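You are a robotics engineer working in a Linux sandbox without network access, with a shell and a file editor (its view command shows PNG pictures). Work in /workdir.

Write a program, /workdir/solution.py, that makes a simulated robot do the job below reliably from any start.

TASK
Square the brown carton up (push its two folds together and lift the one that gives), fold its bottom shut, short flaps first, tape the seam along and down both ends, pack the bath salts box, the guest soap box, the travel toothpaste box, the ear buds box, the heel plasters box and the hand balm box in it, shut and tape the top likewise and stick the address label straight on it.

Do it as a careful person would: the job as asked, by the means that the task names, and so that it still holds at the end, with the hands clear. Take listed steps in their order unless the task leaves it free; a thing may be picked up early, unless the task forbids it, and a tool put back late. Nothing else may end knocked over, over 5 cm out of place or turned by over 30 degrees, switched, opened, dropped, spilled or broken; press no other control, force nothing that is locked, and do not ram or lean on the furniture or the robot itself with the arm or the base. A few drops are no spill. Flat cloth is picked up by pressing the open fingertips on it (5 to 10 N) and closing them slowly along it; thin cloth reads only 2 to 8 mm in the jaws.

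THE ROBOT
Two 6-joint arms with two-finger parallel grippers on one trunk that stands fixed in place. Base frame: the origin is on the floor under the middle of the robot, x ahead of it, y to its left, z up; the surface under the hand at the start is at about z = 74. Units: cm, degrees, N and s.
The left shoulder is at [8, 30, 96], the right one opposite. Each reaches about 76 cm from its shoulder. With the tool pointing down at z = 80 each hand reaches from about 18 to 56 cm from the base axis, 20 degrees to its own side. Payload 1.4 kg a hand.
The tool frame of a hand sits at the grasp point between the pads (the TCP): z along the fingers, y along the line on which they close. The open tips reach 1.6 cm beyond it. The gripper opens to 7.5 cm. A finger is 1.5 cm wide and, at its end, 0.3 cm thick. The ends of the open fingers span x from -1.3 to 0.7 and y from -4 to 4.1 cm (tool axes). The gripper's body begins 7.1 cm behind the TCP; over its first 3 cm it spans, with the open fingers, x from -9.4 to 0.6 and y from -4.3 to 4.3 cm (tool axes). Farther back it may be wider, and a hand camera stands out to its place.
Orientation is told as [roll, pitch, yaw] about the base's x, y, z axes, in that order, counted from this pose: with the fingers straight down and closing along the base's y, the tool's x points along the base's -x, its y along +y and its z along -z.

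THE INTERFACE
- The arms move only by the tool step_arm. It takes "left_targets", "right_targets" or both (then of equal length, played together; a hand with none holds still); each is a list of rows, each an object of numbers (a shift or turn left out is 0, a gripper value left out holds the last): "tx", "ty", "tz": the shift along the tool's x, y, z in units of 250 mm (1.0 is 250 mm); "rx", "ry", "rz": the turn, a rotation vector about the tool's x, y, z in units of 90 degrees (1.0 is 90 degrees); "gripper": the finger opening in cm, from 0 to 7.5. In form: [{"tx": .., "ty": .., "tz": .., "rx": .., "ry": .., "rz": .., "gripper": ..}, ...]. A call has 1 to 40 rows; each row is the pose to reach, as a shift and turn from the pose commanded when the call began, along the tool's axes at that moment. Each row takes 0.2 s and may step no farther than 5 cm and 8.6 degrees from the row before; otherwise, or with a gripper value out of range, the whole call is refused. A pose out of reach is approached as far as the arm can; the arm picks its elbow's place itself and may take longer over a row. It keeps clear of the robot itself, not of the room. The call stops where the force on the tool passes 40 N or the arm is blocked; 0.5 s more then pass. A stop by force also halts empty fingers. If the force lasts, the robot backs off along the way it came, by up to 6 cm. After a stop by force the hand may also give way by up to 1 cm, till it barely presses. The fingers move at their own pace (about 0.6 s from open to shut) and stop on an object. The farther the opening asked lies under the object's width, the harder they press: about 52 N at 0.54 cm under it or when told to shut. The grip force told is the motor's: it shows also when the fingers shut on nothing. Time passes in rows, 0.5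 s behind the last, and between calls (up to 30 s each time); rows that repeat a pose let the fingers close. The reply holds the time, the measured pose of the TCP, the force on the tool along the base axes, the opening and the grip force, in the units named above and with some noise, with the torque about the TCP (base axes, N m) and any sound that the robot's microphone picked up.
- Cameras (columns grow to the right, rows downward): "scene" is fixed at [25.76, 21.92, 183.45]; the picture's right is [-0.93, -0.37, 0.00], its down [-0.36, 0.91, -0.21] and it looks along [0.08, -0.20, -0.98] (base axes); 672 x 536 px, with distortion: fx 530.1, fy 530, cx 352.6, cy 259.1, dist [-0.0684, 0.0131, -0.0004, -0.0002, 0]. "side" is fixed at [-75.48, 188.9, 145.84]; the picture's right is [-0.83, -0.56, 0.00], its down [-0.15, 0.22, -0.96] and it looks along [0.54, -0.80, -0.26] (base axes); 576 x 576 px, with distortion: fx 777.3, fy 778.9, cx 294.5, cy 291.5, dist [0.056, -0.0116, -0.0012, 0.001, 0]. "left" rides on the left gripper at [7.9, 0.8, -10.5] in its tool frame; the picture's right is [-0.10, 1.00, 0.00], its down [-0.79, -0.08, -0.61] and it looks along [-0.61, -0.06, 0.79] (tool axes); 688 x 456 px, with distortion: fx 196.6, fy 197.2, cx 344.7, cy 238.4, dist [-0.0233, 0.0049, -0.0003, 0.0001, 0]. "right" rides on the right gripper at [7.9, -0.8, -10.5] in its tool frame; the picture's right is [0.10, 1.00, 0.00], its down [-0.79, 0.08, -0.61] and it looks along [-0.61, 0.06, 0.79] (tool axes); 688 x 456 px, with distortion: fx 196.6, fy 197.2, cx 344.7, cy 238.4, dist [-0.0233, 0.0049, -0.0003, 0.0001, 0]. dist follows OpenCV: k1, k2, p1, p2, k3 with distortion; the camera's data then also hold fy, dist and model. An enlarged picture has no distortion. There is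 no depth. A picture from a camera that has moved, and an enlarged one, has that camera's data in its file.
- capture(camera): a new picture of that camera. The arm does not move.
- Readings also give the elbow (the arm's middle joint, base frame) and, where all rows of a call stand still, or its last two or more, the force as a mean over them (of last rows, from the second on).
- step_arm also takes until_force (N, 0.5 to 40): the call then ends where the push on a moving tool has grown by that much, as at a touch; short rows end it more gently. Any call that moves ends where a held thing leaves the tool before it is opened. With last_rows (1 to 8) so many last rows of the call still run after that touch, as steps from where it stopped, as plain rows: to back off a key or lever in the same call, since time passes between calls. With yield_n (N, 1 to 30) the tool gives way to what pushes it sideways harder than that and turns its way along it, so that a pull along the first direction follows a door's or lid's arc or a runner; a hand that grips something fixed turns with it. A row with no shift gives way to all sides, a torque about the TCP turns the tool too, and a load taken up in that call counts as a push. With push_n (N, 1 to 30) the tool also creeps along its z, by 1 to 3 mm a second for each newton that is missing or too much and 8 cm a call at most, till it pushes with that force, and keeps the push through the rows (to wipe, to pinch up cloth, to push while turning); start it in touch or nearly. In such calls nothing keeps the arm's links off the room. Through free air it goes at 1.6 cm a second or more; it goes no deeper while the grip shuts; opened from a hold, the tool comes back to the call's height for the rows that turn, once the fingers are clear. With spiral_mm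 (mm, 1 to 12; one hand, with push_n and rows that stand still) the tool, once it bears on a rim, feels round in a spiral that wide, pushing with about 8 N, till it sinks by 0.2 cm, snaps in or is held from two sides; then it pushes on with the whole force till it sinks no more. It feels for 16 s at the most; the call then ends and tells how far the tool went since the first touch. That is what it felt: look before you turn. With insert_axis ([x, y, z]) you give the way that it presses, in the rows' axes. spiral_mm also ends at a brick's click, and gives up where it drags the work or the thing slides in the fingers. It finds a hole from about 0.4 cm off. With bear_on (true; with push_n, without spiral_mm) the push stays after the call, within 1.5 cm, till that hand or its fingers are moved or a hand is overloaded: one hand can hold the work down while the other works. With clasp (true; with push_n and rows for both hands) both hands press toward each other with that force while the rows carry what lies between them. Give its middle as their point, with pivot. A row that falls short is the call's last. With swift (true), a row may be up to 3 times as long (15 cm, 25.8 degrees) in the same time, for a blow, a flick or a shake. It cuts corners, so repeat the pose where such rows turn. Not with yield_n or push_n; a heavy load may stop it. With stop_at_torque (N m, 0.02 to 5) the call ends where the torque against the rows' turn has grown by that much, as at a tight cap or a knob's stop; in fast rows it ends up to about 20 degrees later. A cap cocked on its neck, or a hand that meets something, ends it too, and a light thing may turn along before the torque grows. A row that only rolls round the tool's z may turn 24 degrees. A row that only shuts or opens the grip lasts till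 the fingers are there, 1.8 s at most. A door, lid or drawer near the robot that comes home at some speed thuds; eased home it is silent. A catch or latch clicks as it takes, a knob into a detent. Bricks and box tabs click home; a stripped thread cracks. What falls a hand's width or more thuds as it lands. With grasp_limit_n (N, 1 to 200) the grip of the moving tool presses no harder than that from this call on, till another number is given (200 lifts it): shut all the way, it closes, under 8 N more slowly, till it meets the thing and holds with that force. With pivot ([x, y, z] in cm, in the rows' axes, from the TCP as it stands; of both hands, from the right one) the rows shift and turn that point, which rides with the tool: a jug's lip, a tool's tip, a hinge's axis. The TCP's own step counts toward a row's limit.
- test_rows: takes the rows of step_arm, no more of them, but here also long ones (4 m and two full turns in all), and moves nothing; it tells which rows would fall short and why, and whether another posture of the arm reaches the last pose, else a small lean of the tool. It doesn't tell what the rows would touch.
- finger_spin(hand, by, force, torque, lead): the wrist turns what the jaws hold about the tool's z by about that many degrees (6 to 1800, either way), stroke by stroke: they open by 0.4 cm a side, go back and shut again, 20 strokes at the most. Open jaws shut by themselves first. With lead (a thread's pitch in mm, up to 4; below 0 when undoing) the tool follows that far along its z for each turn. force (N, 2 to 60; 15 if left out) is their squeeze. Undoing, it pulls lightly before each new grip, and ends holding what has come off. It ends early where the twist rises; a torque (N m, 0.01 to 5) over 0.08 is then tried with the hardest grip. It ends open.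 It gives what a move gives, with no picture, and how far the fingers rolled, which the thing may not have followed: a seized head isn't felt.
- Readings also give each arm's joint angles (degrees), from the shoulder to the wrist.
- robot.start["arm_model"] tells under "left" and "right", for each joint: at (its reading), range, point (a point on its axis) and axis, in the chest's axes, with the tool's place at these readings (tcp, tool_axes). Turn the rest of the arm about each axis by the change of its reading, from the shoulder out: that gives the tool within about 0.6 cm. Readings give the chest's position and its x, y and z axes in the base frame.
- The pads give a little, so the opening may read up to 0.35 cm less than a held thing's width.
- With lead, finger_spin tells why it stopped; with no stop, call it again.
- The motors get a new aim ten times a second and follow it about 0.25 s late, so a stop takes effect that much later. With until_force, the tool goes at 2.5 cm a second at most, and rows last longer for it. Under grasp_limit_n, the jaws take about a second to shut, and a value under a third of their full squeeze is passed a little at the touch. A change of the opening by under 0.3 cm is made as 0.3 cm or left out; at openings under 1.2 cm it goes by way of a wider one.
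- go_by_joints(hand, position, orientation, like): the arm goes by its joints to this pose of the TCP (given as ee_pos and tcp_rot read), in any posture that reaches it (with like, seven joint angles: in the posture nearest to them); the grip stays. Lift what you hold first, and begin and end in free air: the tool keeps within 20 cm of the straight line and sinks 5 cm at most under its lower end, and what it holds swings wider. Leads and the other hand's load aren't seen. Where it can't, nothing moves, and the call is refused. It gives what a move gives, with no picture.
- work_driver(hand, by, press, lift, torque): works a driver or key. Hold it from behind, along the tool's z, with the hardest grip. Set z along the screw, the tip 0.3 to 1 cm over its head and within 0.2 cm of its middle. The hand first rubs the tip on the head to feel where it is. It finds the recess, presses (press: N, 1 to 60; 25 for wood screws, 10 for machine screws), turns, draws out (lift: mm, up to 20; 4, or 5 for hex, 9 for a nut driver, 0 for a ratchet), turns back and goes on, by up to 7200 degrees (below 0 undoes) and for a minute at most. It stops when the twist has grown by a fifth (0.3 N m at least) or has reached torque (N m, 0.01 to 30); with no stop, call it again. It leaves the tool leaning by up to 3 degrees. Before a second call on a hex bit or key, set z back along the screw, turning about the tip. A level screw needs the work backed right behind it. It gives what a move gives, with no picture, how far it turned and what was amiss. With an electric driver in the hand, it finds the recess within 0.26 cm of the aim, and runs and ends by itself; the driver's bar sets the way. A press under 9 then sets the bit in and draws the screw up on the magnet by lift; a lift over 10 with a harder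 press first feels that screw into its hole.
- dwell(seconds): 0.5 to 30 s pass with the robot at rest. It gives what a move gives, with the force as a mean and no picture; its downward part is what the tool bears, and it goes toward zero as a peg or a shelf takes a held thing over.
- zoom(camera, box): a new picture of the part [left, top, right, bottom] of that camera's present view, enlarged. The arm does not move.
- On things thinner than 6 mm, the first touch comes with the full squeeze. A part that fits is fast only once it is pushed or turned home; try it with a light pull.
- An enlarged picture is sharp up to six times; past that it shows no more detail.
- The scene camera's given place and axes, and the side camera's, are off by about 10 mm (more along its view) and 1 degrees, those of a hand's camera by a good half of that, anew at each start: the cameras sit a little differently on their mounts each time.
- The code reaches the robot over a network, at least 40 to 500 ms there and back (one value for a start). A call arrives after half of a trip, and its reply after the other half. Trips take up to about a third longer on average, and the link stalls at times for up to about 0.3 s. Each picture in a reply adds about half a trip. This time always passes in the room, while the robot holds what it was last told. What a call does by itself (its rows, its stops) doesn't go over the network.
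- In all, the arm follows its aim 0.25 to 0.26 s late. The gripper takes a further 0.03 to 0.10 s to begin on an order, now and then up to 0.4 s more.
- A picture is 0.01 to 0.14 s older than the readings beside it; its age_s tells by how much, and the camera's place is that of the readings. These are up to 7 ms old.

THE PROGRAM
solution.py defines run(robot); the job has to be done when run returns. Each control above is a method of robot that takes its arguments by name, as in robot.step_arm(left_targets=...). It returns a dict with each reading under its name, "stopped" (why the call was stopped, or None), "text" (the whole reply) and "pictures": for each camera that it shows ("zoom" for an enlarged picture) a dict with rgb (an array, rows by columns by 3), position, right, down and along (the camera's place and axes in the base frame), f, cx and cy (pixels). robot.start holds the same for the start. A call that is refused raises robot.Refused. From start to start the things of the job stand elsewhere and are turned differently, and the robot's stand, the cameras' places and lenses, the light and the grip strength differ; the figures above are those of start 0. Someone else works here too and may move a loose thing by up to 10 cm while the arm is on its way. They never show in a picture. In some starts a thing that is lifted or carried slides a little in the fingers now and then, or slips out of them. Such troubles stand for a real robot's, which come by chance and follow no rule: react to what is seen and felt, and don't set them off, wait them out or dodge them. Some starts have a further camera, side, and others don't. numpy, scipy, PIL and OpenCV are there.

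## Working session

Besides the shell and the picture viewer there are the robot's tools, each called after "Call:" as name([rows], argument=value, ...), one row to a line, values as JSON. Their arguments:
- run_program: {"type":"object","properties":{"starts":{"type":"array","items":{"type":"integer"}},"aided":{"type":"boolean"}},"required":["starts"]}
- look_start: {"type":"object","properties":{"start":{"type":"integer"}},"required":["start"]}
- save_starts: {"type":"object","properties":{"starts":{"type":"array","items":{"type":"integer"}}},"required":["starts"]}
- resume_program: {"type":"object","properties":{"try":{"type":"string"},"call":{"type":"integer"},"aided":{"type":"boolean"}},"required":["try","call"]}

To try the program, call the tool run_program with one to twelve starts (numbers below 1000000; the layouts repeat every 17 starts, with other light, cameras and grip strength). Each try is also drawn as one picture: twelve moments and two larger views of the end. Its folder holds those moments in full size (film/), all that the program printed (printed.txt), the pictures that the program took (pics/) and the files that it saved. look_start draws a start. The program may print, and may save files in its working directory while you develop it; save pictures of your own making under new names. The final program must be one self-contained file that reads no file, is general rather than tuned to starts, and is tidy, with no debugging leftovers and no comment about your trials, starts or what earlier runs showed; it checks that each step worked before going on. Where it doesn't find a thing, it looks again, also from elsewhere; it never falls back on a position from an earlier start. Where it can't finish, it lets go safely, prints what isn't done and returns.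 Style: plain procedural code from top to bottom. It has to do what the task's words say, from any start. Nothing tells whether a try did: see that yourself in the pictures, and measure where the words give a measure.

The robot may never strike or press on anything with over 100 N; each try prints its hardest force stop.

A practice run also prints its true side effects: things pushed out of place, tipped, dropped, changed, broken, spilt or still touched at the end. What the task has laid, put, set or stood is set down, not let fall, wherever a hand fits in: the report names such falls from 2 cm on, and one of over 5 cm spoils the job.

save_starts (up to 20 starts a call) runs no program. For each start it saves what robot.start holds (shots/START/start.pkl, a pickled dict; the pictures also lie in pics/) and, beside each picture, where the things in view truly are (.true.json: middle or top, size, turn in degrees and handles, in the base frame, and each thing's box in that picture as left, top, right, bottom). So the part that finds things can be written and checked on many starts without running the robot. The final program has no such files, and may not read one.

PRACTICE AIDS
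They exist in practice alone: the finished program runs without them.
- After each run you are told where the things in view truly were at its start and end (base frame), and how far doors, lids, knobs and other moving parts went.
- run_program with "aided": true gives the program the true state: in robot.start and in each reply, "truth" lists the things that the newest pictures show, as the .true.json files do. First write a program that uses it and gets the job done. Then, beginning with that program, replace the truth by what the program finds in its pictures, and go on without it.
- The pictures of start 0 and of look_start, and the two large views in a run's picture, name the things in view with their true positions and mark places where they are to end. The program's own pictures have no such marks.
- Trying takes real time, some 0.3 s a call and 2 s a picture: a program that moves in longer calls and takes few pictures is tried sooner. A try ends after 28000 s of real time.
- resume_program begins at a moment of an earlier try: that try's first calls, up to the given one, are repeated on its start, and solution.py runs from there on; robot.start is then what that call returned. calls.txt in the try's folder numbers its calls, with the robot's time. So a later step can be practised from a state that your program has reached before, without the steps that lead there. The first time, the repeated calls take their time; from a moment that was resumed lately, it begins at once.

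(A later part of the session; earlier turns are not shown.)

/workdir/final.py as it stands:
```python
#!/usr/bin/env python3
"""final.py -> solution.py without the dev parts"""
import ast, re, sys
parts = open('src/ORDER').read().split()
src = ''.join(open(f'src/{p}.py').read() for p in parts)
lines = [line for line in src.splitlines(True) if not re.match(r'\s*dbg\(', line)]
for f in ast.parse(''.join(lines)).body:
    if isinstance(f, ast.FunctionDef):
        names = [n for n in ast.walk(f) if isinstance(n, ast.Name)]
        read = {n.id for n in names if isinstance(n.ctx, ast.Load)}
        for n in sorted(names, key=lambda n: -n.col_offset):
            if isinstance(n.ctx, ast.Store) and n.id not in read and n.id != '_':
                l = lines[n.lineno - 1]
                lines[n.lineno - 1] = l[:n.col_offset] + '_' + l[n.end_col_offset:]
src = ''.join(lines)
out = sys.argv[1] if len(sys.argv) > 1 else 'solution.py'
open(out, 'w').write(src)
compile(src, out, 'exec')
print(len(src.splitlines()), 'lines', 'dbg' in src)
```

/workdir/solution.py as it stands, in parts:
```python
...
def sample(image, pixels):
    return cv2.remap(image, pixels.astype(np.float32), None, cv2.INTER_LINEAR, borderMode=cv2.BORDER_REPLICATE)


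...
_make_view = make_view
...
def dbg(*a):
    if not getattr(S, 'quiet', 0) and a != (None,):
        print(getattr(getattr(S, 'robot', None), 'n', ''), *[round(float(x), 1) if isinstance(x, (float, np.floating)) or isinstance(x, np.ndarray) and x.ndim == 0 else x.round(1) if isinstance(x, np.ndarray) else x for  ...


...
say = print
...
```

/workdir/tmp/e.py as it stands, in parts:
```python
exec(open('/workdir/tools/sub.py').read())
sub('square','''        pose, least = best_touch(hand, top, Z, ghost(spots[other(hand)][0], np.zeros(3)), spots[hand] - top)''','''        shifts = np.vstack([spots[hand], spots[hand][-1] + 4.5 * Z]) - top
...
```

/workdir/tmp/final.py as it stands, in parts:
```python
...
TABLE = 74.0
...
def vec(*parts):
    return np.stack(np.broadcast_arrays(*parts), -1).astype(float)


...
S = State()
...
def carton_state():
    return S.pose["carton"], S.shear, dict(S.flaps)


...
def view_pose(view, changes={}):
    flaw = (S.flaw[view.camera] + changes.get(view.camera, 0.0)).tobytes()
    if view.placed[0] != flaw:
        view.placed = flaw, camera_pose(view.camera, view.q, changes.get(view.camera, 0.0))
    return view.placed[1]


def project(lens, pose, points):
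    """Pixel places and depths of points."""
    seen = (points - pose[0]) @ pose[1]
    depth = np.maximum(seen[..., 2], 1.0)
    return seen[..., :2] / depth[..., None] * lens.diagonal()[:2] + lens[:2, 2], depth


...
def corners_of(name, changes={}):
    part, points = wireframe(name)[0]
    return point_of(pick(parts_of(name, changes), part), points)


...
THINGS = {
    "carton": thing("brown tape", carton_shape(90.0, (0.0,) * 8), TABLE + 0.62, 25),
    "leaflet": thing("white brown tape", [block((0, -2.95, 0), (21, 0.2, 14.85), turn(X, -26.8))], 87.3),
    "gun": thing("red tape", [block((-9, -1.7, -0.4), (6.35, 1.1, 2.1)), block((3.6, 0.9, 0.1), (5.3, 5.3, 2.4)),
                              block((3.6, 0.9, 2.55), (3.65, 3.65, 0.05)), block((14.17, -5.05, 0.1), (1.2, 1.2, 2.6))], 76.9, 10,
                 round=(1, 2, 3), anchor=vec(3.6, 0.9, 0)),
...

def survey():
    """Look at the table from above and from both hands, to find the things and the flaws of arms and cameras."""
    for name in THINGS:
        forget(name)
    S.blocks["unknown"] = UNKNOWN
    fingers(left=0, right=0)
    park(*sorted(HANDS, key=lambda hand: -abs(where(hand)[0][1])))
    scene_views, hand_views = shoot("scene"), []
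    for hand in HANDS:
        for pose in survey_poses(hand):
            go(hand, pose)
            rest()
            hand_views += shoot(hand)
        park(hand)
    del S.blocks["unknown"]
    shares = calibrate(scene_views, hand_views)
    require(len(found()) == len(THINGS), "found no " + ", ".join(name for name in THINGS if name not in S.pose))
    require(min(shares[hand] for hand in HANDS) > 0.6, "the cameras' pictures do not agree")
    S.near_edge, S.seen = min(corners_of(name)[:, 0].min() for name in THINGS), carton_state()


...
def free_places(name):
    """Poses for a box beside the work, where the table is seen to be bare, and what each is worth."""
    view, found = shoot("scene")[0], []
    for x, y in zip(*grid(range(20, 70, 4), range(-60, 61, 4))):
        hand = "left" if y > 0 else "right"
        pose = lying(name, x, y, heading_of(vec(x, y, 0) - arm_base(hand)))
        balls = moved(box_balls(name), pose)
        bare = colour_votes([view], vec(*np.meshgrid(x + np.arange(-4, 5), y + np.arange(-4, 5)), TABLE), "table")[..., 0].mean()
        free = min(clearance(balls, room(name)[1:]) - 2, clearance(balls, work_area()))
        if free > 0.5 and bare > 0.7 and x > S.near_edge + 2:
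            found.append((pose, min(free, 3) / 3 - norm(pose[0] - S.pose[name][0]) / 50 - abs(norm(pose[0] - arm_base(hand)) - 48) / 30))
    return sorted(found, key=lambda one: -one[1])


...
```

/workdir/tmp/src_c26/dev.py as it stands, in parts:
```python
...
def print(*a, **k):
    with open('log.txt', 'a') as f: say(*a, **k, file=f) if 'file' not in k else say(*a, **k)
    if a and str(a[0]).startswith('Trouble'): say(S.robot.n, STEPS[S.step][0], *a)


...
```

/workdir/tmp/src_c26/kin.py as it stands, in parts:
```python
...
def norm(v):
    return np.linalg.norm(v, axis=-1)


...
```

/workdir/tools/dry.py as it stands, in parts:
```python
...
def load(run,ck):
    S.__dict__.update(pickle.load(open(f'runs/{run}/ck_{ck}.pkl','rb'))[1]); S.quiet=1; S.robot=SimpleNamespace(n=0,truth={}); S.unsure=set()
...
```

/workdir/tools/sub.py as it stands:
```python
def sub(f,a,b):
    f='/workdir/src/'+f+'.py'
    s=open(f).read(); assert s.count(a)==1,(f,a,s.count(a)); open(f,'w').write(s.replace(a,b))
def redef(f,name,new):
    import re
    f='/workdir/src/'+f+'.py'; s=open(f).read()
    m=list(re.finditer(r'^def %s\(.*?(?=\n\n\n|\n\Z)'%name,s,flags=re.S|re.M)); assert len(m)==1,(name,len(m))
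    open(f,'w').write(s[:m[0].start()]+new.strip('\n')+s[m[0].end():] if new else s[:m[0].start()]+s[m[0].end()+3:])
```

View /workdir/tmp/m.png

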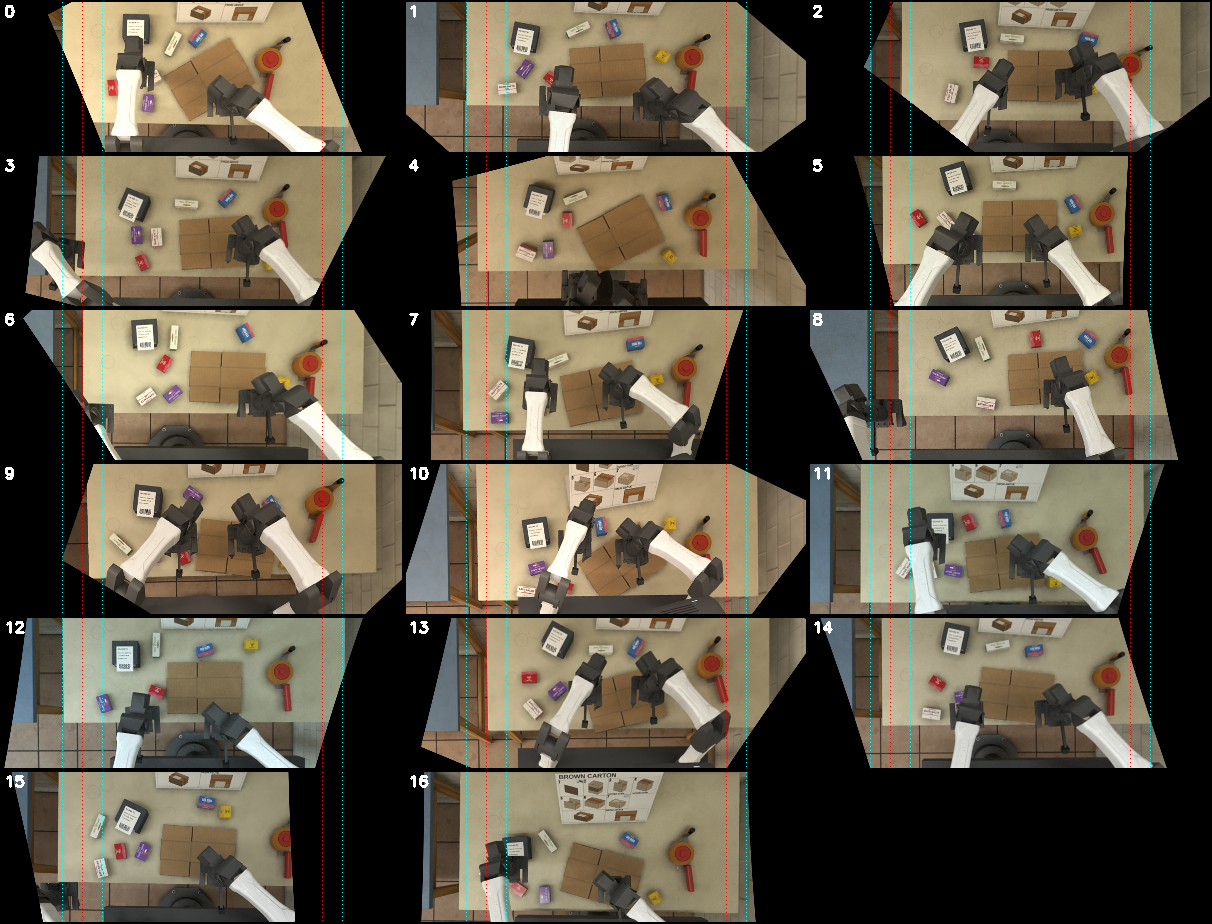

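```bash
cd /workdir && sed -n '/^def sample/,/^def [a-z_]*(/p;/^def project/,/^def [a-z_]*(/p;/^def make_view/,/^def [a-z_]*(/p;/^def shoot/,/^def [a-z_]*(/p;/^def colour_votes/,/^def [a-z_]*(/p' src/see.py src/find.py; cat tools/dry.py; ls runs/148_start179/pics | head -8; grep -n "^PARK" -A2 src/*.py
```

```text
def project(lens, pose, points):
    """Pixel places and depths of points."""
    seen = (points - pose[0]) @ pose[1]
    depth = np.maximum(seen[..., 2], 1.0)
    return seen[..., :2] / depth[..., None] * lens.diagonal()[:2] + lens[:2, 2], depth


def rays(lens, pose, pixels):
def make_view(camera, picture):
    """A picture made ready for fitting: its edges, and coarse maps of its colours and of what the arms leave free."""
    rgb, lens = picture["rgb"], lens_of(picture)
    if "dist" in picture:
        rgb = cv2.undistort(rgb, lens, np.array(picture["dist"], float))
    q = None if camera == "scene" else inverse(camera, *compose(told_pose(picture), invert(S.mount[camera])))
    view = SimpleNamespace(camera=camera, q=q, placed=[None], shares={}, lens=lens)
    view.rgb = cv2.GaussianBlur(rgb.astype(np.float32), (0, 0), 0.6) + 8
    scale = COARSE / max(rgb.shape[:2])
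    small = cv2.resize(np.log(view.rgb), None, fx=scale, fy=scale, interpolation=cv2.INTER_AREA)
    view.coarse = np.array([[scale, 0, scale / 2 - 0.5], [0, scale, scale / 2 - 0.5], [0, 0, 1]]) @ lens
    pose = view_pose(view)
    view.rays = rays(view.coarse, pose, vec(*np.indices(small.shape[:2])[::-1]))
    view.free = ~behind_arms(pose[0], view.rays)
    spots = pose[0] + view.rays * (TABLE - pose[0][2]) / np.minimum(view.rays[..., 2:], -0.01)
    on_table = view.free & (abs(spots[..., :2] - (48, 0)) < (14, 60)).all(-1)
    if "dist" in picture:
        S.white[camera] = table_colour(small[on_table], S.white.get(camera, S.white.get("scene")))
    entries = np.array([entry[1:] for entry in PALETTE])
    spreads = entries[:, (3, 3, 4)]
    cost = (((hues(small - S.white[camera])[..., None, :] - entries[:, :3]) / spreads) ** 2).sum(-1) / 2 + np.log(spreads).sum(1)
    odds = np.exp(cost.min(-1, keepdims=True) - cost)
    view.colours = (odds / odds.sum(-1, keepdims=True)).astype(np.float32)
    return view


def shoot(camera, around=None):
def shoot(camera, around=None):
    """A list with the camera's view, enlarged round some points if these are given; empty if they lie outside it."""
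    if around is None:
        return [make_view(camera, S.robot.capture(camera=camera)["pictures"][camera])]
    q = None if camera == "scene" else inverse(camera, *read_pose(camera))
    pixels, depth = project(lens_of(S.wide[camera]), camera_pose(camera, q), around)
    size = np.array(S.wide[camera]["rgb"].shape[1::-1])
    middle, half = (pixels.min(0) + pixels.max(0)) / 2, np.maximum(np.ptp(pixels, axis=0) / 2, size / 12)
    low, high = np.clip([middle - half, middle + half], 0, size).astype(int)
    if (high - low).min() < 30 or depth.max() < 5:
        return []
    return [make_view(camera, S.robot.zoom(camera=camera, box=[*map(int, low), *map(int, high)])["pictures"]["zoom"])]


def sample(image, pixels):
def sample(image, pixels):
    return cv2.remap(image, pixels.astype(np.float32), None, cv2.INTER_LINEAR, borderMode=cv2.BORDER_REPLICATE)


def share_of(view, colours):
def colour_votes(views, places, colours):
    """For each place of a grid, in how many views it has one of these colours and in how many it is in sight."""
    votes = 0
    for view in views:
        pixels, depth = project(view.coarse, view_pose(view), places)
        layers = np.dstack([share_of(view, colours) * view.free, view.free])
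        votes = votes + cv2.remap(layers, pixels.astype(np.float32), None, cv2.INTER_LINEAR) * (depth > 5)[..., None]
    return votes


def patches(views, name):
exec(open('/workdir/tools/lib.py').read())
TRAIL=[]
def play(rows, grip=None, **options):
    for row in rows:
        for h,p in row.items():
            S.sent[h]=p; S.now[h+'_ee_pos']=p[0]; S.now[h+'_tcp_rot']=Rotation.from_matrix(p[1]@TOOL_DOWN).as_euler('xyz',degrees=True)
            TRAIL.append((h,where(h)))
    for h,o in (grip or {}).items(): S.now[h+'_finger_gap']=o
    S.sounds=[]
def load(run,ck):
    S.__dict__.update(pickle.load(open(f'runs/{run}/ck_{ck}.pkl','rb'))[1]); S.quiet=1; S.robot=SimpleNamespace(n=0,truth={}); S.unsure=set()
def recs(path):
    d=pickle.load(open(path,'rb')); S.__dict__.update(d['prior']); S.quiet=1; S.robot=SimpleNamespace(truth={}); S.__dict__.setdefault('wide',{}); out=[]
    for r in d['rec']:
        S.now=r['now']; out.append(_make_view(r['camera'],dict(r['pic'],rgb=cv2.imdecode(r['pic']['rgb'],1))))
    return out,d
000_left.json
000_left.png
000_right.json
000_right.png
000_scene.json
000_scene.png
000_side.json
000_side.png
src/plan.py:5:PARK = {hand: (vec(15, 58 * SIDE[hand], 100), aim(70 * SIDE[hand], 30)) for hand in HANDS}
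src/plan.py-6-WATCH = np.array([40.0, 10, 112, 70, 47, -87])
src/plan.py-7-JOINT_SWEEP = np.array([1.0, 1.0, 0.8, 0.45, 0.35, 0.25])
```

```bash
cd /workdir && cat > tmp/edges2.py <<'E'
import numpy as np,cv2,glob,json,collections
from PIL import Image
R=collections.defaultdict(list);seen=set()
for d in sorted(glob.glob('runs/1*_start*')):
    s=int(d.split('start')[1])
    if s in seen: continue
    try: pic=json.load(open(d+'/pics/000_scene.json'))
    except Exception: continue
    seen.add(s)
    pic=pic.get('camera',pic) if 'position' not in pic else pic
    f=pic.get('f',pic.get('fx'));lens=np.array([[f,0,pic['cx']],[0,pic.get('fy',f),pic['cy']],[0,0,1]])
    rgb=cv2.undistort(np.array(Image.open(d+'/pics/000_scene.png').convert('RGB')),lens,np.array(pic['dist'],float))
    rgb=cv2.GaussianBlur(rgb.astype(np.float32),(0,0),0.6)+8
    x,y=np.meshgrid(np.arange(34.,72,2),np.arange(48.,80))
    c=(np.stack([x,y,0*x+74],-1)-pic['position'])@np.array([pic['right'],pic['down'],pic['along']]).T
    u=(c[...,:2]/c[...,2:]*lens.diagonal()[:2]+lens[:2,2]).astype(np.float32)
    col=np.log(cv2.remap(rgb,u,None,cv2.INTER_LINEAR,borderValue=(1,1,1)))
    st=np.median(np.linalg.norm(col[2:]-col[:-2],axis=-1),axis=1)
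    k=np.argmax(np.r_[st>0.25,True]); R[s%17].append((y[k,0],st[:max(k-1,1)].max(),st[k:k+3].max() if k<len(st) else 0))
for l in sorted(R): 
    a=np.array(R[l]);print(l,a[:,0].astype(int),'noise %.2f'%a[:,1].max(),'weakest %.2f'%a[:,2].min())
E
python3 tmp/edges2.py
```

```text
0 [68 78] noise 0.02 weakest 0.00
1 [69 65 68 70 48] noise 0.25 weakest 0.25
2 [52 53 53 53] noise 0.02 weakest 1.43
3 [63 63 64] noise 0.03 weakest 0.97
4 [60 63 63 64 62] noise 0.03 weakest 1.21
5 [62 61 64 63] noise 0.03 weakest 1.34
6 [57 59 58] noise 0.03 weakest 1.53
7 [48 68 68 48] noise 0.88 weakest 0.46
8 [55 55 55] noise 0.03 weakest 1.30
9 [54 52 55 56] noise 0.02 weakest 1.16
10 [64 57 62 65] noise 0.16 weakest 1.70
11 [48 73 71] noise 0.29 weakest 1.40
12 [68] noise 0.04 weakest 1.81
13 [61 60] noise 0.02 weakest 1.25
14 [64 61 64] noise 0.03 weakest 1.51
15 [68 72 68 69] noise 0.16 weakest 1.63
16 [72 48 75] noise 0.94 weakest 0.94
```

```bash
cd /workdir && export OMP_NUM_THREADS=1 && python3 - <<'E'
exec(open('/workdir/tools/sub.py').read())
sub('find','''def survey():''','''def left_edge(view):
    """How far to the left the table is seen to reach: to the first line across it along which the colour changes."""
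    x, y = np.meshgrid(np.arange(34.0, 72, 2), np.arange(50.0, 70))
    colours = np.log(sample(view.rgb, project(view.lens, view_pose(view), vec(x, y, TABLE))[0]))
    steps = np.median(np.linalg.norm(colours[2:] - colours[:-2], axis=-1), axis=1)
    return y[np.argmax(np.r_[steps > 0.15, True]), 0]


def survey():''')
sub('find','''    S.near_edge, S.seen = min(corners_of(name)[:, 0].min() for name in THINGS), carton_state()
''','''    S.near_edge, S.left_edge = min(corners_of(name)[:, 0].min() for name in THINGS), left_edge(scene_views[0])
    dbg('edges', S.near_edge, S.left_edge)
    S.seen = carton_state()
''')
sub('pack','and x > S.near_edge + 2:','and x > S.near_edge + 2 and y <= S.left_edge - 4:')
E
python3 final.py && python3 tools/unused.py solution.py && cp solution.py tmp/final_149.py && python3 - <<'E'
exec(open('/workdir/tools/dry.py').read())
import glob,json
for d in sorted(glob.glob('runs/148_start*')):
    load(d[5:],'01')
    pic=json.load(open(d+'/pics/000_scene.json')); pic=dict(S.wide['scene'],rgb=np.array(Image.open(d+'/pics/000_scene.png').convert('RGB')))
    v=_make_view('scene',pic); S.left_edge=left_edge(v)
    shoot=lambda *a:[v]
    say(d[-3:],int(d[-3:])%17,S.left_edge,len(free_places('bath salts box')))
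E
diff <(sed 's/ *$//' tmp/final_138.py) solution.py | grep -c '^[<>]'; python3 - <<'E'
import ast,builtins
src=open('/workdir/solution.py').read();t=ast.parse(src)
defs={n.name:n for n in t.body if isinstance(n,ast.FunctionDef)}
for f in t.body:
    local={n.name for n in ast.walk(f) if isinstance(n,ast.FunctionDef) and n is not f}|{n.id for n in ast.walk(f) if isinstance(n,ast.Name) and isinstance(n.ctx,ast.Store)}|{a.arg for a in ast.walk(f) if isinstance(a,ast.arg)}
    for c in ast.walk(f):
        if isinstance(c,ast.Call) and isinstance(c.func,ast.Name) and c.func.id in defs:
            if c.func.id in local and isinstance(f,ast.FunctionDef): print('shadowed',f.name,c.func.id); continue
            a=defs[c.func.id].args
            if any(isinstance(x,ast.Starred) for x in c.args): continue
            if (len(c.args)>len(a.args) and not a.vararg) or len(c.args)+len(c.keywords)<len(a.args)-len(a.defaults): print('arity',c.func.id,c.lineno)
E
```

```text
3016 lines False
unused []
twice []
imports unused []
long lines 0 140
170 0 68.0 83
171 1 68.0 42
172 2 53.0 51
173 3 64.0 85
174 4 63.0 68
175 5 63.0 35
176 6 58.0 44
177 7 50.0 49
178 8 53.0 21
179 9 54.0 39
184 14 63.0 49
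185 15 68.0 49
74
```

Call:
run_program(starts=[238,239,240,241,242,243,244,245,246,247,252,253])

```text
start 238: the program ran to its end; ended at 2699 s after 993 calls; force stops 0; side effects: none; picture: runs/149_start238/film.png
truly, at the start (base frame, cm): brown carton middle [39.8, 4.5, 74.2], turned -59.0 degrees; bath salts box middle [43.3, 26.3, 76.0], turned -60.0 degrees; brown carton inside top [36.0, 2.2, 81.8], turned -59.0 degrees; guest soap box middle [31.6, 27.5, 75.5], turned -6.0 degrees; travel toothpaste box middle [60.0, 16.1, 75.4], turned -26.0 degrees; ear buds box middle [63.2, 4.4, 75.9], turned 141.0 degrees; heel plasters box middle [38.9, 44.4, 75.2], turned 6.0 degrees; hand balm box middle [27.3, -25.2, 76.0], turned 65.0 degrees; address label middle [63.1, 33.4, 81.5], turned -91.0 degrees; brown carton left bottom flap middle [30.7, 3.1, 74.8], turned to 0.0 degrees (shut 90.0, open 0.0); brown carton front bottom flap middle [32.2, -0.1, 74.2], turned to 0.0 degrees (shut 90.0, open 0.0); brown carton left wall middle [38.0, 7.5, 74.8], turned to 2.0 degrees (shut 90.0, open 0.0); brown carton back bottom flap middle [40.0, -12.9, 75.1], turned to 0.0 degrees (shut 90.0, open 0.0); brown carton back wall middle [47.6, -8.3, 75.1], turned to 178.0 degrees (shut 90.0, open 0.0); brown carton left top flap middle [45.3, 11.9, 74.8], turned to 0.0 degrees (shut 90.0, open 0.0); brown carton front top flap middle [47.4, 9.1, 74.2], turned to 0.0 degrees (shut 90.0, open 0.0)
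truly, at the end (base frame, cm): brown carton middle [52.2, -1.3, 79.2], turned -28.0 degrees; bath salts box middle [48.9, -4.5, 76.6], turned 151.0 degrees; brown carton inside top [48.6, -8.0, 74.8], turned -28.0 degrees; guest soap box middle [53.6, -13.4, 76.2], turned -34.0 degrees; travel toothpaste box middle [43.0, -8.8, 76.1], turned 152.0 degrees; ear buds box middle [49.5, -6.1, 80.4], turned -120.0 degrees; heel plasters box middle [56.8, -8.0, 75.9], turned -29.0 degrees; hand balm box middle [46.1, -12.2, 79.6], turned -27.0 degrees; address label middle [50.1, -4.8, 84.5], turned -118.0 degrees; red tape gun middle [48.9, -29.0, 76.9], turned -11.0 degrees; brown carton back wall middle [45.4, -15.0, 79.2], turned to 92.0 degrees (shut 90.0, open 0.0); brown carton back top flap middle [47.2, -11.7, 84.3], turned to 90.2 degrees (shut 90.0, open 0.0); brown carton right top flap middle [55.3, -11.7, 83.9], turned to 90.0 degrees (shut 90.0, open 0.0); brown carton left top flap middle [42.4, -4.5, 83.9], turned to 90.0 degrees (shut 90.0, open 0.0); brown carton back bottom flap middle [47.2, -11.7, 74.2], turned to 90.0 degrees (shut 90.0, open 0.0); label feeder middle [65.7, 33.4, 77.7], turned -91.0 degrees
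truly, parts that move: brown carton left bottom flap turns from 90 (shut) to 0 (open) degrees: 0 at the start, 0 to 151.7 on the way, 89.7 at the end; brown carton front bottom flap turns from 90 (shut) to 0 (open) degrees: 0 at the start, -1.2 to 90.4 on the way, 90 at the end; brown carton left wall turns from 90 (shut) to 0 (open) degrees: 2 at the start, 2 to 135 on the way, 88 at the end; brown carton back bottom flap turns from 90 (shut) to 0 (open) degrees: 0 at the start, -11.8 to 90.4 on the way, 90 at the end; brown carton back wall turns from 90 (shut) to 0 (open) degrees: 178 at the start, 45 to 178 on the way, 92 at the end; brown carton left top flap turns from 90 (shut) to 0 (open) degrees: 0 at the start, 0 to 131.1 on the way, 90 at the end; brown carton front top flap turns from 90 (shut) to 0 (open) degrees: 0 at the start, -1.9 to 90.3 on the way, 90.3 at the end; brown carton back top flap turns from 90 (shut) to 0 (open) degrees: 0 at the start, -3.4 to 90.3 on the way, 90.2 at the end
Trouble: the travel toothpaste box has moved
Trouble: a move was stopped
The parcel is packed, taped and labelled.

start 239: the program ran to its end; ended at 2382 s after 953 calls; force stops 0; side effects: none; picture: runs/149_start239/film.png
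truly, at the start (base frame, cm): brown carton middle [48.7, 7.1, 74.2], turned -86.0 degrees; bath salts box middle [40.3, 48.9, 76.0], turned -84.0 degrees; brown carton inside top [44.2, 6.7, 81.8], turned -86.0 degrees; guest soap box middle [49.9, 40.6, 75.5], turned 144.0 degrees; travel toothpaste box middle [69.3, 14.7, 75.4], turned -65.0 degrees; ear buds box middle [69.6, -2.4, 75.9], turned -159.0 degrees; heel plasters box middle [45.1, 27.2, 75.2], turned 50.0 degrees; hand balm box middle [56.5, -26.3, 76.0], turned 57.0 degrees; address label middle [61.7, 40.8, 81.5], turned -101.0 degrees; brown carton back bottom flap middle [40.9, -8.5, 75.1], turned to 0.0 degrees (shut 90.0, open 0.0); brown carton right bottom flap middle [41.5, -12.0, 74.4], turned to -0.0 degrees (shut 90.0, open 0.0); brown carton left bottom flap middle [40.0, 10.0, 74.8], turned to 0.0 degrees (shut 90.0, open 0.0); brown carton front bottom flap middle [39.8, 6.4, 74.2], turned to 0.0 degrees (shut 90.0, open 0.0); brown carton left wall middle [48.4, 10.6, 74.8], turned to 2.0 degrees (shut 90.0, open 0.0); brown carton back wall middle [49.7, -7.9, 75.1], turned to 178.0 degrees (shut 90.0, open 0.0); brown carton left top flap middle [56.9, 11.2, 74.8], turned to 0.0 degrees (shut 90.0, open 0.0)
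truly, at the end (base frame, cm): brown carton middle [52.6, -1.0, 79.2], turned -27.0 degrees; bath salts box middle [49.5, -4.6, 76.6], turned -26.0 degrees; brown carton inside top [49.1, -7.8, 74.8], turned -27.0 degrees; guest soap box middle [53.4, -12.8, 76.2], turned 153.0 degrees; travel toothpaste box middle [43.6, -8.8, 76.1], turned 152.0 degrees; ear buds box middle [49.9, -5.7, 80.4], turned -120.0 degrees; heel plasters box middle [57.3, -7.4, 75.9], turned -29.0 degrees; hand balm box middle [46.6, -11.5, 79.6], turned 154.0 degrees; address label middle [50.8, -4.6, 84.5], turned -117.0 degrees; red tape gun middle [51.8, -39.6, 76.9], turned -8.0 degrees; brown carton back wall middle [46.0, -14.9, 79.2], turned to 91.9 degrees (shut 90.0, open 0.0); brown carton back top flap middle [47.8, -11.5, 84.3], turned to 90.2 degrees (shut 90.0, open 0.0); brown carton right top flap middle [55.8, -11.4, 83.9], turned to 90.0 degrees (shut 90.0, open 0.0); brown carton left top flap middle [42.8, -4.5, 83.9], turned to 90.0 degrees (shut 90.0, open 0.0); label feeder middle [64.2, 40.3, 77.7], turned -101.0 degrees; brown carton back bottom flap middle [47.8, -11.5, 74.2], turned to 90.0 degrees (shut 90.0, open 0.0)
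truly, parts that move: brown carton back bottom flap turns from 90 (shut) to 0 (open) degrees: 0 at the start, -12 to 90.4 on the way, 90 at the end; brown carton right bottom flap turns from 90 (shut) to 0 (open) degrees: -0 at the start, -0 to 148.1 on the way, 89.7 at the end; brown carton left bottom flap turns from 90 (shut) to 0 (open) degrees: 0 at the start, -0.1 to 152.7 on the way, 89.7 at the end; brown carton front bottom flap turns from 90 (shut) to 0 (open) degrees: 0 at the start, -1.2 to 90.4 on the way, 90 at the end; brown carton left wall turns from 90 (shut) to 0 (open) degrees: 2 at the start, 2 to 133.6 on the way, 88.1 at the end; brown carton back wall turns from 90 (shut) to 0 (open) degrees: 178 at the start, 46.4 to 178 on the way, 91.9 at the end; brown carton left top flap turns from 90 (shut) to 0 (open) degrees: 0 at the start, 0 to 131.1 on the way, 90 at the end; brown carton back top flap turns from 90 (shut) to 0 (open) degrees: 0 at the start, -5 to 90.3 on the way, 90.2 at the end
The parcel is packed, taped and labelled.

start 240: the program ran to its end; ended at 2445 s after 1007 calls; force stops 0; side effects: none; picture: runs/149_start240/film.png
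truly, at the start (base frame, cm): brown carton middle [49.2, -9.2, 74.2], turned -91.0 degrees; bath salts box middle [39.9, 29.5, 76.0], turned -13.0 degrees; brown carton inside top [44.8, -9.1, 81.8], turned -91.0 degrees; guest soap box middle [36.9, 13.5, 75.5], turned 115.0 degrees; travel toothpaste box middle [67.2, 0.0, 75.4], turned -96.0 degrees; ear buds box middle [66.8, -37.4, 75.9], turned 73.0 degrees; heel plasters box middle [55.6, 15.0, 75.2], turned -94.0 degrees; hand balm box middle [42.9, -38.8, 76.0], turned 71.0 degrees; address label middle [64.7, 18.4, 81.5], turned -80.0 degrees; brown carton front bottom flap middle [40.3, -9.1, 74.2], turned to 0.0 degrees (shut 90.0, open 0.0); brown carton left bottom flap middle [40.8, -5.6, 74.8], turned to 0.0 degrees (shut 90.0, open 0.0); brown carton back bottom flap middle [40.1, -24.0, 75.1], turned to 0.0 degrees (shut 90.0, open 0.0); brown carton right bottom flap middle [40.5, -27.6, 74.4], turned to -0.0 degrees (shut 90.0, open 0.0); brown carton left wall middle [49.3, -5.7, 74.8], turned to 2.0 degrees (shut 90.0, open 0.0); brown carton back wall middle [49.0, -24.2, 75.1], turned to 178.0 degrees (shut 90.0, open 0.0); brown carton left top flap middle [57.8, -5.8, 74.8], turned to 0.0 degrees (shut 90.0, open 0.0)
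truly, at the end (base frame, cm): brown carton middle [50.0, -10.9, 79.2], turned -64.0 degrees; bath salts box middle [39.9, 29.5, 76.0], turned -13.0 degrees; brown carton inside top [43.1, -14.3, 74.8], turned -64.0 degrees; guest soap box middle [51.1, 24.1, 75.5], turned 173.0 degrees; travel toothpaste box middle [67.1, -51.5, 75.4], turned 161.0 degrees; ear buds box middle [66.8, -37.4, 75.9], turned 73.0 degrees; heel plasters box middle [49.3, -19.3, 76.0], turned -64.0 degrees; hand balm box middle [55.7, -59.9, 76.0], turned -32.0 degrees; address label middle [64.7, 18.4, 81.5], turned -80.0 degrees; brown carton back top flap middle [36.5, -18.2, 88.1], turned to -0.0 degrees (shut 90.0, open 0.0); brown carton left top flap middle [38.7, -5.1, 87.7], turned to 9.9 degrees (shut 90.0, open 0.0); brown carton back wall middle [36.5, -18.2, 79.2], turned to 92.6 degrees (shut 90.0, open 0.0); brown carton right top flap middle [48.1, -24.6, 87.7], turned to -0.0 degrees (shut 90.0, open 0.0); brown carton front top flap middle [50.0, -10.9, 88.1], turned to 0.5 degrees (shut 90.0, open 0.0); brown carton left wall middle [38.4, -4.5, 79.2], turned to 87.4 degrees (shut 90.0, open 0.0); brown carton back bottom flap middle [39.9, -16.5, 74.2], turned to 90.2 degrees (shut 90.0, open 0.0)
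truly, parts that move: brown carton front bottom flap turns from 90 (shut) to 0 (open) degrees: 0 at the start, -0.7 to 90.4 on the way, 90.2 at the end; brown carton left bottom flap turns from 90 (shut) to 0 (open) degrees: 0 at the start, 0 to 152.9 on the way, 92.1 at the end; brown carton back bottom flap turns from 90 (shut) to 0 (open) degrees: 0 at the start, -11.1 to 90.3 on the way, 90.2 at the end; brown carton right bottom flap turns from 90 (shut) to 0 (open) degrees: -0 at the start, -0 to 149.3 on the way, 90.5 at the end; brown carton left wall turns from 90 (shut) to 0 (open) degrees: 2 at the start, 2 to 135 on the way, 87.4 at the end; brown carton back wall turns from 90 (shut) to 0 (open) degrees: 178 at the start, 45 to 178 on the way, 92.6 at the end; brown carton left top flap turns from 90 (shut) to 0 (open) degrees: 0 at the start, 0 to 30.2 on the way, 9.9 at the end; brown carton front top flap turns from 90 (shut) to 0 (open) degrees: 0 at the start, 0 to 2.1 on the way, 0.5 at the end
Trouble: a move was stopped
Trouble: the hand does not get at the travel toothpaste box
Trouble: the hand does not get at the travel toothpaste box
Trouble: the hand does not get at the travel toothpaste box
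Trouble: the hand does not get at the travel toothpaste box
Trouble: the hand does not get at the travel toothpaste box
Not done: pack the travel toothpaste box; pack the guest soap box; pack the bath salts box; pack the hand balm box; pack the ear buds box; fold the short top flaps; fold the long top flaps; tape the top; stick the label on; put the tape gun back
Trouble: the gun is not back
Trouble: the gun is nowhere to be seen
Trouble: the gun is nowhere to be seen
Trouble: the gun is nowhere to be seen
Trouble: the gun is nowhere to be seen
Trouble: the gun is nowhere to be seen
Trouble: the gun is nowhere to be seen
Trouble: the gun is nowhere to be seen

start 241: the program ran to its end; ended at 2333 s after 931 calls; force stops 0; side effects: none; picture: runs/149_start241/film.png
truly, at the start (base frame, cm): brown carton middle [43.6, 1.1, 74.2], turned -86.0 degrees; bath salts box middle [46.0, 23.7, 76.0], turned 5.0 degrees; brown carton inside top [39.2, 0.8, 81.8], turned -86.0 degrees; guest soap box middle [47.3, 33.7, 75.5], turned 4.0 degrees; travel toothpaste box middle [63.1, 9.1, 75.4], turned -94.0 degrees; ear buds box middle [66.1, -11.2, 75.9], turned 135.0 degrees; heel plasters box middle [33.7, 30.7, 75.2], turned 24.0 degrees; hand balm box middle [33.7, -32.5, 76.0], turned 17.0 degrees; address label middle [58.7, 35.6, 81.5], turned -112.0 degrees; brown carton back bottom flap middle [35.7, -14.4, 75.1], turned to 0.0 degrees (shut 90.0, open 0.0); brown carton front bottom flap middle [34.8, 0.6, 74.2], turned to 0.0 degrees (shut 90.0, open 0.0); brown carton left bottom flap middle [34.9, 4.1, 74.8], turned to 0.0 degrees (shut 90.0, open 0.0); brown carton back wall middle [44.6, -13.8, 75.1], turned to 178.0 degrees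 (shut 90.0, open 0.0); brown carton left wall middle [43.4, 4.6, 74.8], turned to 2.0 degrees (shut 90.0, open 0.0); brown carton back top flap middle [53.5, -13.3, 75.1], turned to 0.0 degrees (shut 90.0, open 0.0); brown carton front top flap middle [52.5, 1.7, 74.2], turned to 0.0 degrees (shut 90.0, open 0.0)
truly, at the end (base frame, cm): brown carton middle [52.5, -1.6, 79.2], turned -28.0 degrees; bath salts box middle [49.6, -5.2, 76.6], turned 154.0 degrees; brown carton inside top [48.8, -8.4, 74.8], turned -28.0 degrees; guest soap box middle [53.3, -13.5, 76.2], turned -27.0 degrees; travel toothpaste box middle [43.3, -9.1, 76.1], turned 152.0 degrees; ear buds box middle [49.8, -6.5, 80.4], turned -122.0 degrees; heel plasters box middle [57.2, -8.4, 75.9], turned -26.0 degrees; hand balm box middle [46.3, -12.6, 79.6], turned 152.0 degrees; address label middle [50.5, -5.4, 84.5], turned -118.0 degrees; brown carton back wall middle [45.7, -15.4, 79.2], turned to 92.4 degrees (shut 90.0, open 0.0); brown carton back top flap middle [47.5, -12.1, 84.3], turned to 90.2 degrees (shut 90.0, open 0.0); red tape gun middle [56.2, -36.0, 76.9], turned 6.0 degrees; label feeder middle [61.1, 34.6, 77.7], turned -112.0 degrees; brown carton right top flap middle [55.5, -12.1, 83.9], turned to 90.0 degrees (shut 90.0, open 0.0); brown carton left top flap middle [42.7, -4.9, 83.9], turned to 90.0 degrees (shut 90.0, open 0.0); brown carton back bottom flap middle [47.5, -12.1, 74.2], turned to 90.0 degrees (shut 90.0, open 0.0)
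truly, parts that move: brown carton back bottom flap turns from 90 (shut) to 0 (open) degrees: 0 at the start, -10.8 to 90.4 on the way, 90 at the end; brown carton front bottom flap turns from 90 (shut) to 0 (open) degrees: 0 at the start, -1.3 to 90.4 on the way, 90 at the end; brown carton left bottom flap turns from 90 (shut) to 0 (open) degrees: 0 at the start, -1.3 to 152.5 on the way, 89.7 at the end; brown carton back wall turns from 90 (shut) to 0 (open) degrees: 178 at the start, 45.7 to 178 on the way, 92.4 at the end; brown carton left wall turns from 90 (shut) to 0 (open) degrees: 2 at the start, 2 to 134.3 on the way, 87.6 at the end; brown carton back top flap turns from 90 (shut) to 0 (open) degrees: 0 at the start, -3.4 to 90.3 on the way, 90.2 at the end; brown carton front top flap turns from 90 (shut) to 0 (open) degrees: 0 at the start, -1.5 to 90.3 on the way, 90.3 at the end; brown carton left top flap turns from 90 (shut) to 0 (open) degrees: 0 at the start, 0 to 145.1 on the way, 90 at the end
The parcel is packed, taped and labelled.

start 242: the program ran to its end; ended at 2316 s after 1017 calls; force stops 0; side effects: none; picture: runs/149_start242/film.png
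truly, at the start (base frame, cm): brown carton middle [41.7, 0.3, 74.2], turned -63.0 degrees; bath salts box middle [36.9, 39.8, 76.0], turned -112.0 degrees; brown carton inside top [37.7, -1.7, 81.8], turned -63.0 degrees; guest soap box middle [38.3, 29.3, 75.5], turned 3.0 degrees; travel toothpaste box middle [63.6, 15.8, 75.4], turned 111.0 degrees; ear buds box middle [60.9, -27.8, 75.9], turned -164.0 degrees; heel plasters box middle [52.5, 19.9, 75.2], turned 0.0 degrees; hand balm box middle [34.5, -29.7, 76.0], turned -136.0 degrees; address label middle [60.7, 33.7, 81.5], turned -106.0 degrees; brown carton front bottom flap middle [33.7, -3.7, 74.2], turned to 0.0 degrees (shut 90.0, open 0.0); brown carton left bottom flap middle [32.5, -0.3, 74.8], turned to 0.0 degrees (shut 90.0, open 0.0); brown carton back bottom flap middle [40.5, -17.1, 75.1], turned to 0.0 degrees (shut 90.0, open 0.0); brown carton left wall middle [40.1, 3.5, 74.8], turned to 2.0 degrees (shut 90.0, open 0.0); brown carton back wall middle [48.4, -13.1, 75.1], turned to 178.0 degrees (shut 90.0, open 0.0); brown carton left top flap middle [47.7, 7.3, 74.8], turned to 0.0 degrees (shut 90.0, open 0.0); brown carton front top flap middle [49.6, 4.3, 74.2], turned to 0.0 degrees (shut 90.0, open 0.0)
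truly, at the end (base frame, cm): brown carton middle [52.0, -1.2, 79.2], turned -28.0 degrees; bath salts box middle [49.2, -4.8, 76.6], turned -25.0 degrees; brown carton inside top [48.4, -8.0, 74.8], turned -28.0 degrees; guest soap box middle [53.1, -13.1, 76.2], turned -27.0 degrees; travel toothpaste box middle [43.1, -8.6, 76.1], turned -27.0 degrees; ear buds box middle [49.4, -6.0, 80.4], turned -122.0 degrees; heel plasters box middle [56.8, -8.0, 75.9], turned -25.0 degrees; hand balm box middle [46.3, -11.7, 79.6], turned -27.0 degrees; address label middle [49.9, -4.8, 84.5], turned -118.0 degrees; red tape gun middle [50.0, -44.4, 76.9], turned 0.0 degrees; brown carton back wall middle [45.4, -15.1, 79.2], turned to 92.4 degrees (shut 90.0, open 0.0); brown carton back top flap middle [47.2, -11.7, 84.3], turned to 90.2 degrees (shut 90.0, open 0.0); brown carton right top flap middle [55.2, -11.7, 83.9], turned to 90.0 degrees (shut 90.0, open 0.0); label feeder middle [63.2, 33.0, 77.7], turned -106.0 degrees; brown carton left top flap middle [42.3, -4.6, 83.9], turned to 90.0 degrees (shut 90.0, open 0.0); brown carton back bottom flap middle [47.2, -11.7, 74.2], turned to 90.0 degrees (shut 90.0, open 0.0)
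truly, parts that move: brown carton front bottom flap turns from 90 (shut) to 0 (open) degrees: 0 at the start, -1.4 to 90.4 on the way, 90 at the end; brown carton left bottom flap turns from 90 (shut) to 0 (open) degrees: 0 at the start, -0.2 to 152.4 on the way, 89.7 at the end; brown carton back bottom flap turns from 90 (shut) to 0 (open) degrees: 0 at the start, -11.6 to 90.4 on the way, 90 at the end; brown carton left wall turns from 90 (shut) to 0 (open) degrees: 2 at the start, 2 to 135 on the way, 87.6 at the end; brown carton back wall turns from 90 (shut) to 0 (open) degrees: 178 at the start, 45 to 178 on the way, 92.4 at the end; brown carton left top flap turns from 90 (shut) to 0 (open) degrees: 0 at the start, 0 to 145.4 on the way, 90 at the end; brown carton front top flap turns from 90 (shut) to 0 (open) degrees: 0 at the start, -2.1 to 90.3 on the way, 90.3 at the end; brown carton back top flap turns from 90 (shut) to 0 (open) degrees: 0 at the start, -3.3 to 90.3 on the way, 90.2 at the end
Trouble: a move was stopped
Trouble: a move was stopped
The parcel is packed, taped and labelled.

start 243: the program ran to its end; ended at 1367 s after 675 calls; force stops 0; side effects: none; picture: runs/149_start243/film.png
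truly, at the start (base frame, cm): brown carton middle [50.3, 3.5, 74.2], turned -90.0 degrees; bath salts box middle [52.3, 31.6, 76.0], turned -140.0 degrees; brown carton inside top [45.8, 3.5, 81.8], turned -90.0 degrees; guest soap box middle [43.6, 20.6, 75.5], turned 149.0 degrees; travel toothpaste box middle [70.2, 3.2, 75.4], turned -93.0 degrees; ear buds box middle [60.4, -30.4, 75.9], turned 28.0 degrees; heel plasters box middle [54.5, 46.1, 75.2], turned -149.0 degrees; hand balm box middle [46.7, -31.2, 76.0], turned -75.0 degrees; address label middle [69.8, 25.5, 81.5], turned -74.0 degrees; brown carton left bottom flap middle [41.8, 7.0, 74.8], turned to 0.0 degrees (shut 90.0, open 0.0); brown carton left wall middle [50.3, 7.0, 74.8], turned to 2.0 degrees (shut 90.0, open 0.0); brown carton front bottom flap middle [41.4, 3.5, 74.2], turned to 0.0 degrees (shut 90.0, open 0.0); red tape gun middle [50.9, -45.2, 76.9], turned 5.0 degrees; brown carton left top flap middle [58.8, 7.0, 74.8], turned to 0.0 degrees (shut 90.0, open 0.0); brown carton front top flap middle [59.1, 3.5, 74.2], turned to 0.0 degrees (shut 90.0, open 0.0); label feeder middle [72.3, 26.2, 77.7], turned -74.0 degrees
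truly, at the end (base frame, cm): brown carton middle [50.0, -11.2, 79.2], turned -64.0 degrees; bath salts box middle [52.3, 31.6, 76.0], turned -140.0 degrees; brown carton inside top [43.1, -14.5, 74.8], turned -64.0 degrees; guest soap box middle [40.1, 36.1, 75.5], turned -170.0 degrees; travel toothpaste box middle [77.2, 18.0, 75.4], turned 11.0 degrees; ear buds box middle [64.0, -39.2, 75.9], turned 34.0 degrees; heel plasters box middle [49.6, -19.3, 75.9], turned 114.0 degrees; hand balm box middle [55.4, -55.5, 76.0], turned -27.0 degrees; address label middle [69.8, 25.5, 81.5], turned -74.0 degrees; brown carton right top flap middle [48.1, -24.9, 87.7], turned to -0.0 degrees (shut 90.0, open 0.0); brown carton back top flap middle [36.5, -18.4, 88.1], turned to 0.1 degrees (shut 90.0, open 0.0); brown carton right wall middle [48.1, -24.9, 79.2], turned to 87.4 degrees (shut 90.0, open 0.0); brown carton back wall middle [36.4, -18.4, 79.2], turned to 92.6 degrees (shut 90.0, open 0.0); red tape gun middle [50.9, -45.4, 76.9], turned 4.0 degrees; brown carton right bottom flap middle [46.3, -21.5, 74.6], turned to 89.9 degrees (shut 90.0, open 0.0); brown carton front top flap middle [50.0, -11.2, 88.1], turned to 0.2 degrees (shut 90.0, open 0.0)
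truly, parts that move: brown carton left bottom flap turns from 90 (shut) to 0 (open) degrees: 0 at the start, 0 to 151.7 on the way, 89.9 at the end; brown carton left wall turns from 90 (shut) to 0 (open) degrees: 2 at the start, 2 to 134.5 on the way, 87.4 at the end; brown carton front bottom flap turns from 90 (shut) to 0 (open) degrees: 0 at the start, -1.5 to 90.4 on the way, 90.2 at the end; brown carton left top flap turns from 90 (shut) to 0 (open) degrees: 0 at the start, 0 to 30.7 on the way, 9.4 at the end; brown carton front top flap turns from 90 (shut) to 0 (open) degrees: 0 at the start, 0 to 2.5 on the way, 0.2 at the end; brown carton back bottom flap turns from 90 (shut) to 0 (open) degrees: 0 at the start, -12.2 to 90.4 on the way, 90.2 at the end; brown carton back wall turns from 90 (shut) to 0 (open) degrees: 178 at the start, 45.5 to 178 on the way, 92.6 at the end; brown carton right bottom flap turns from 90 (shut) to 0 (open) degrees: -0 at the start, -0.2 to 150.9 on the way, 89.9 at the end
Trouble: a move was stopped
Trouble: the ear buds box has moved
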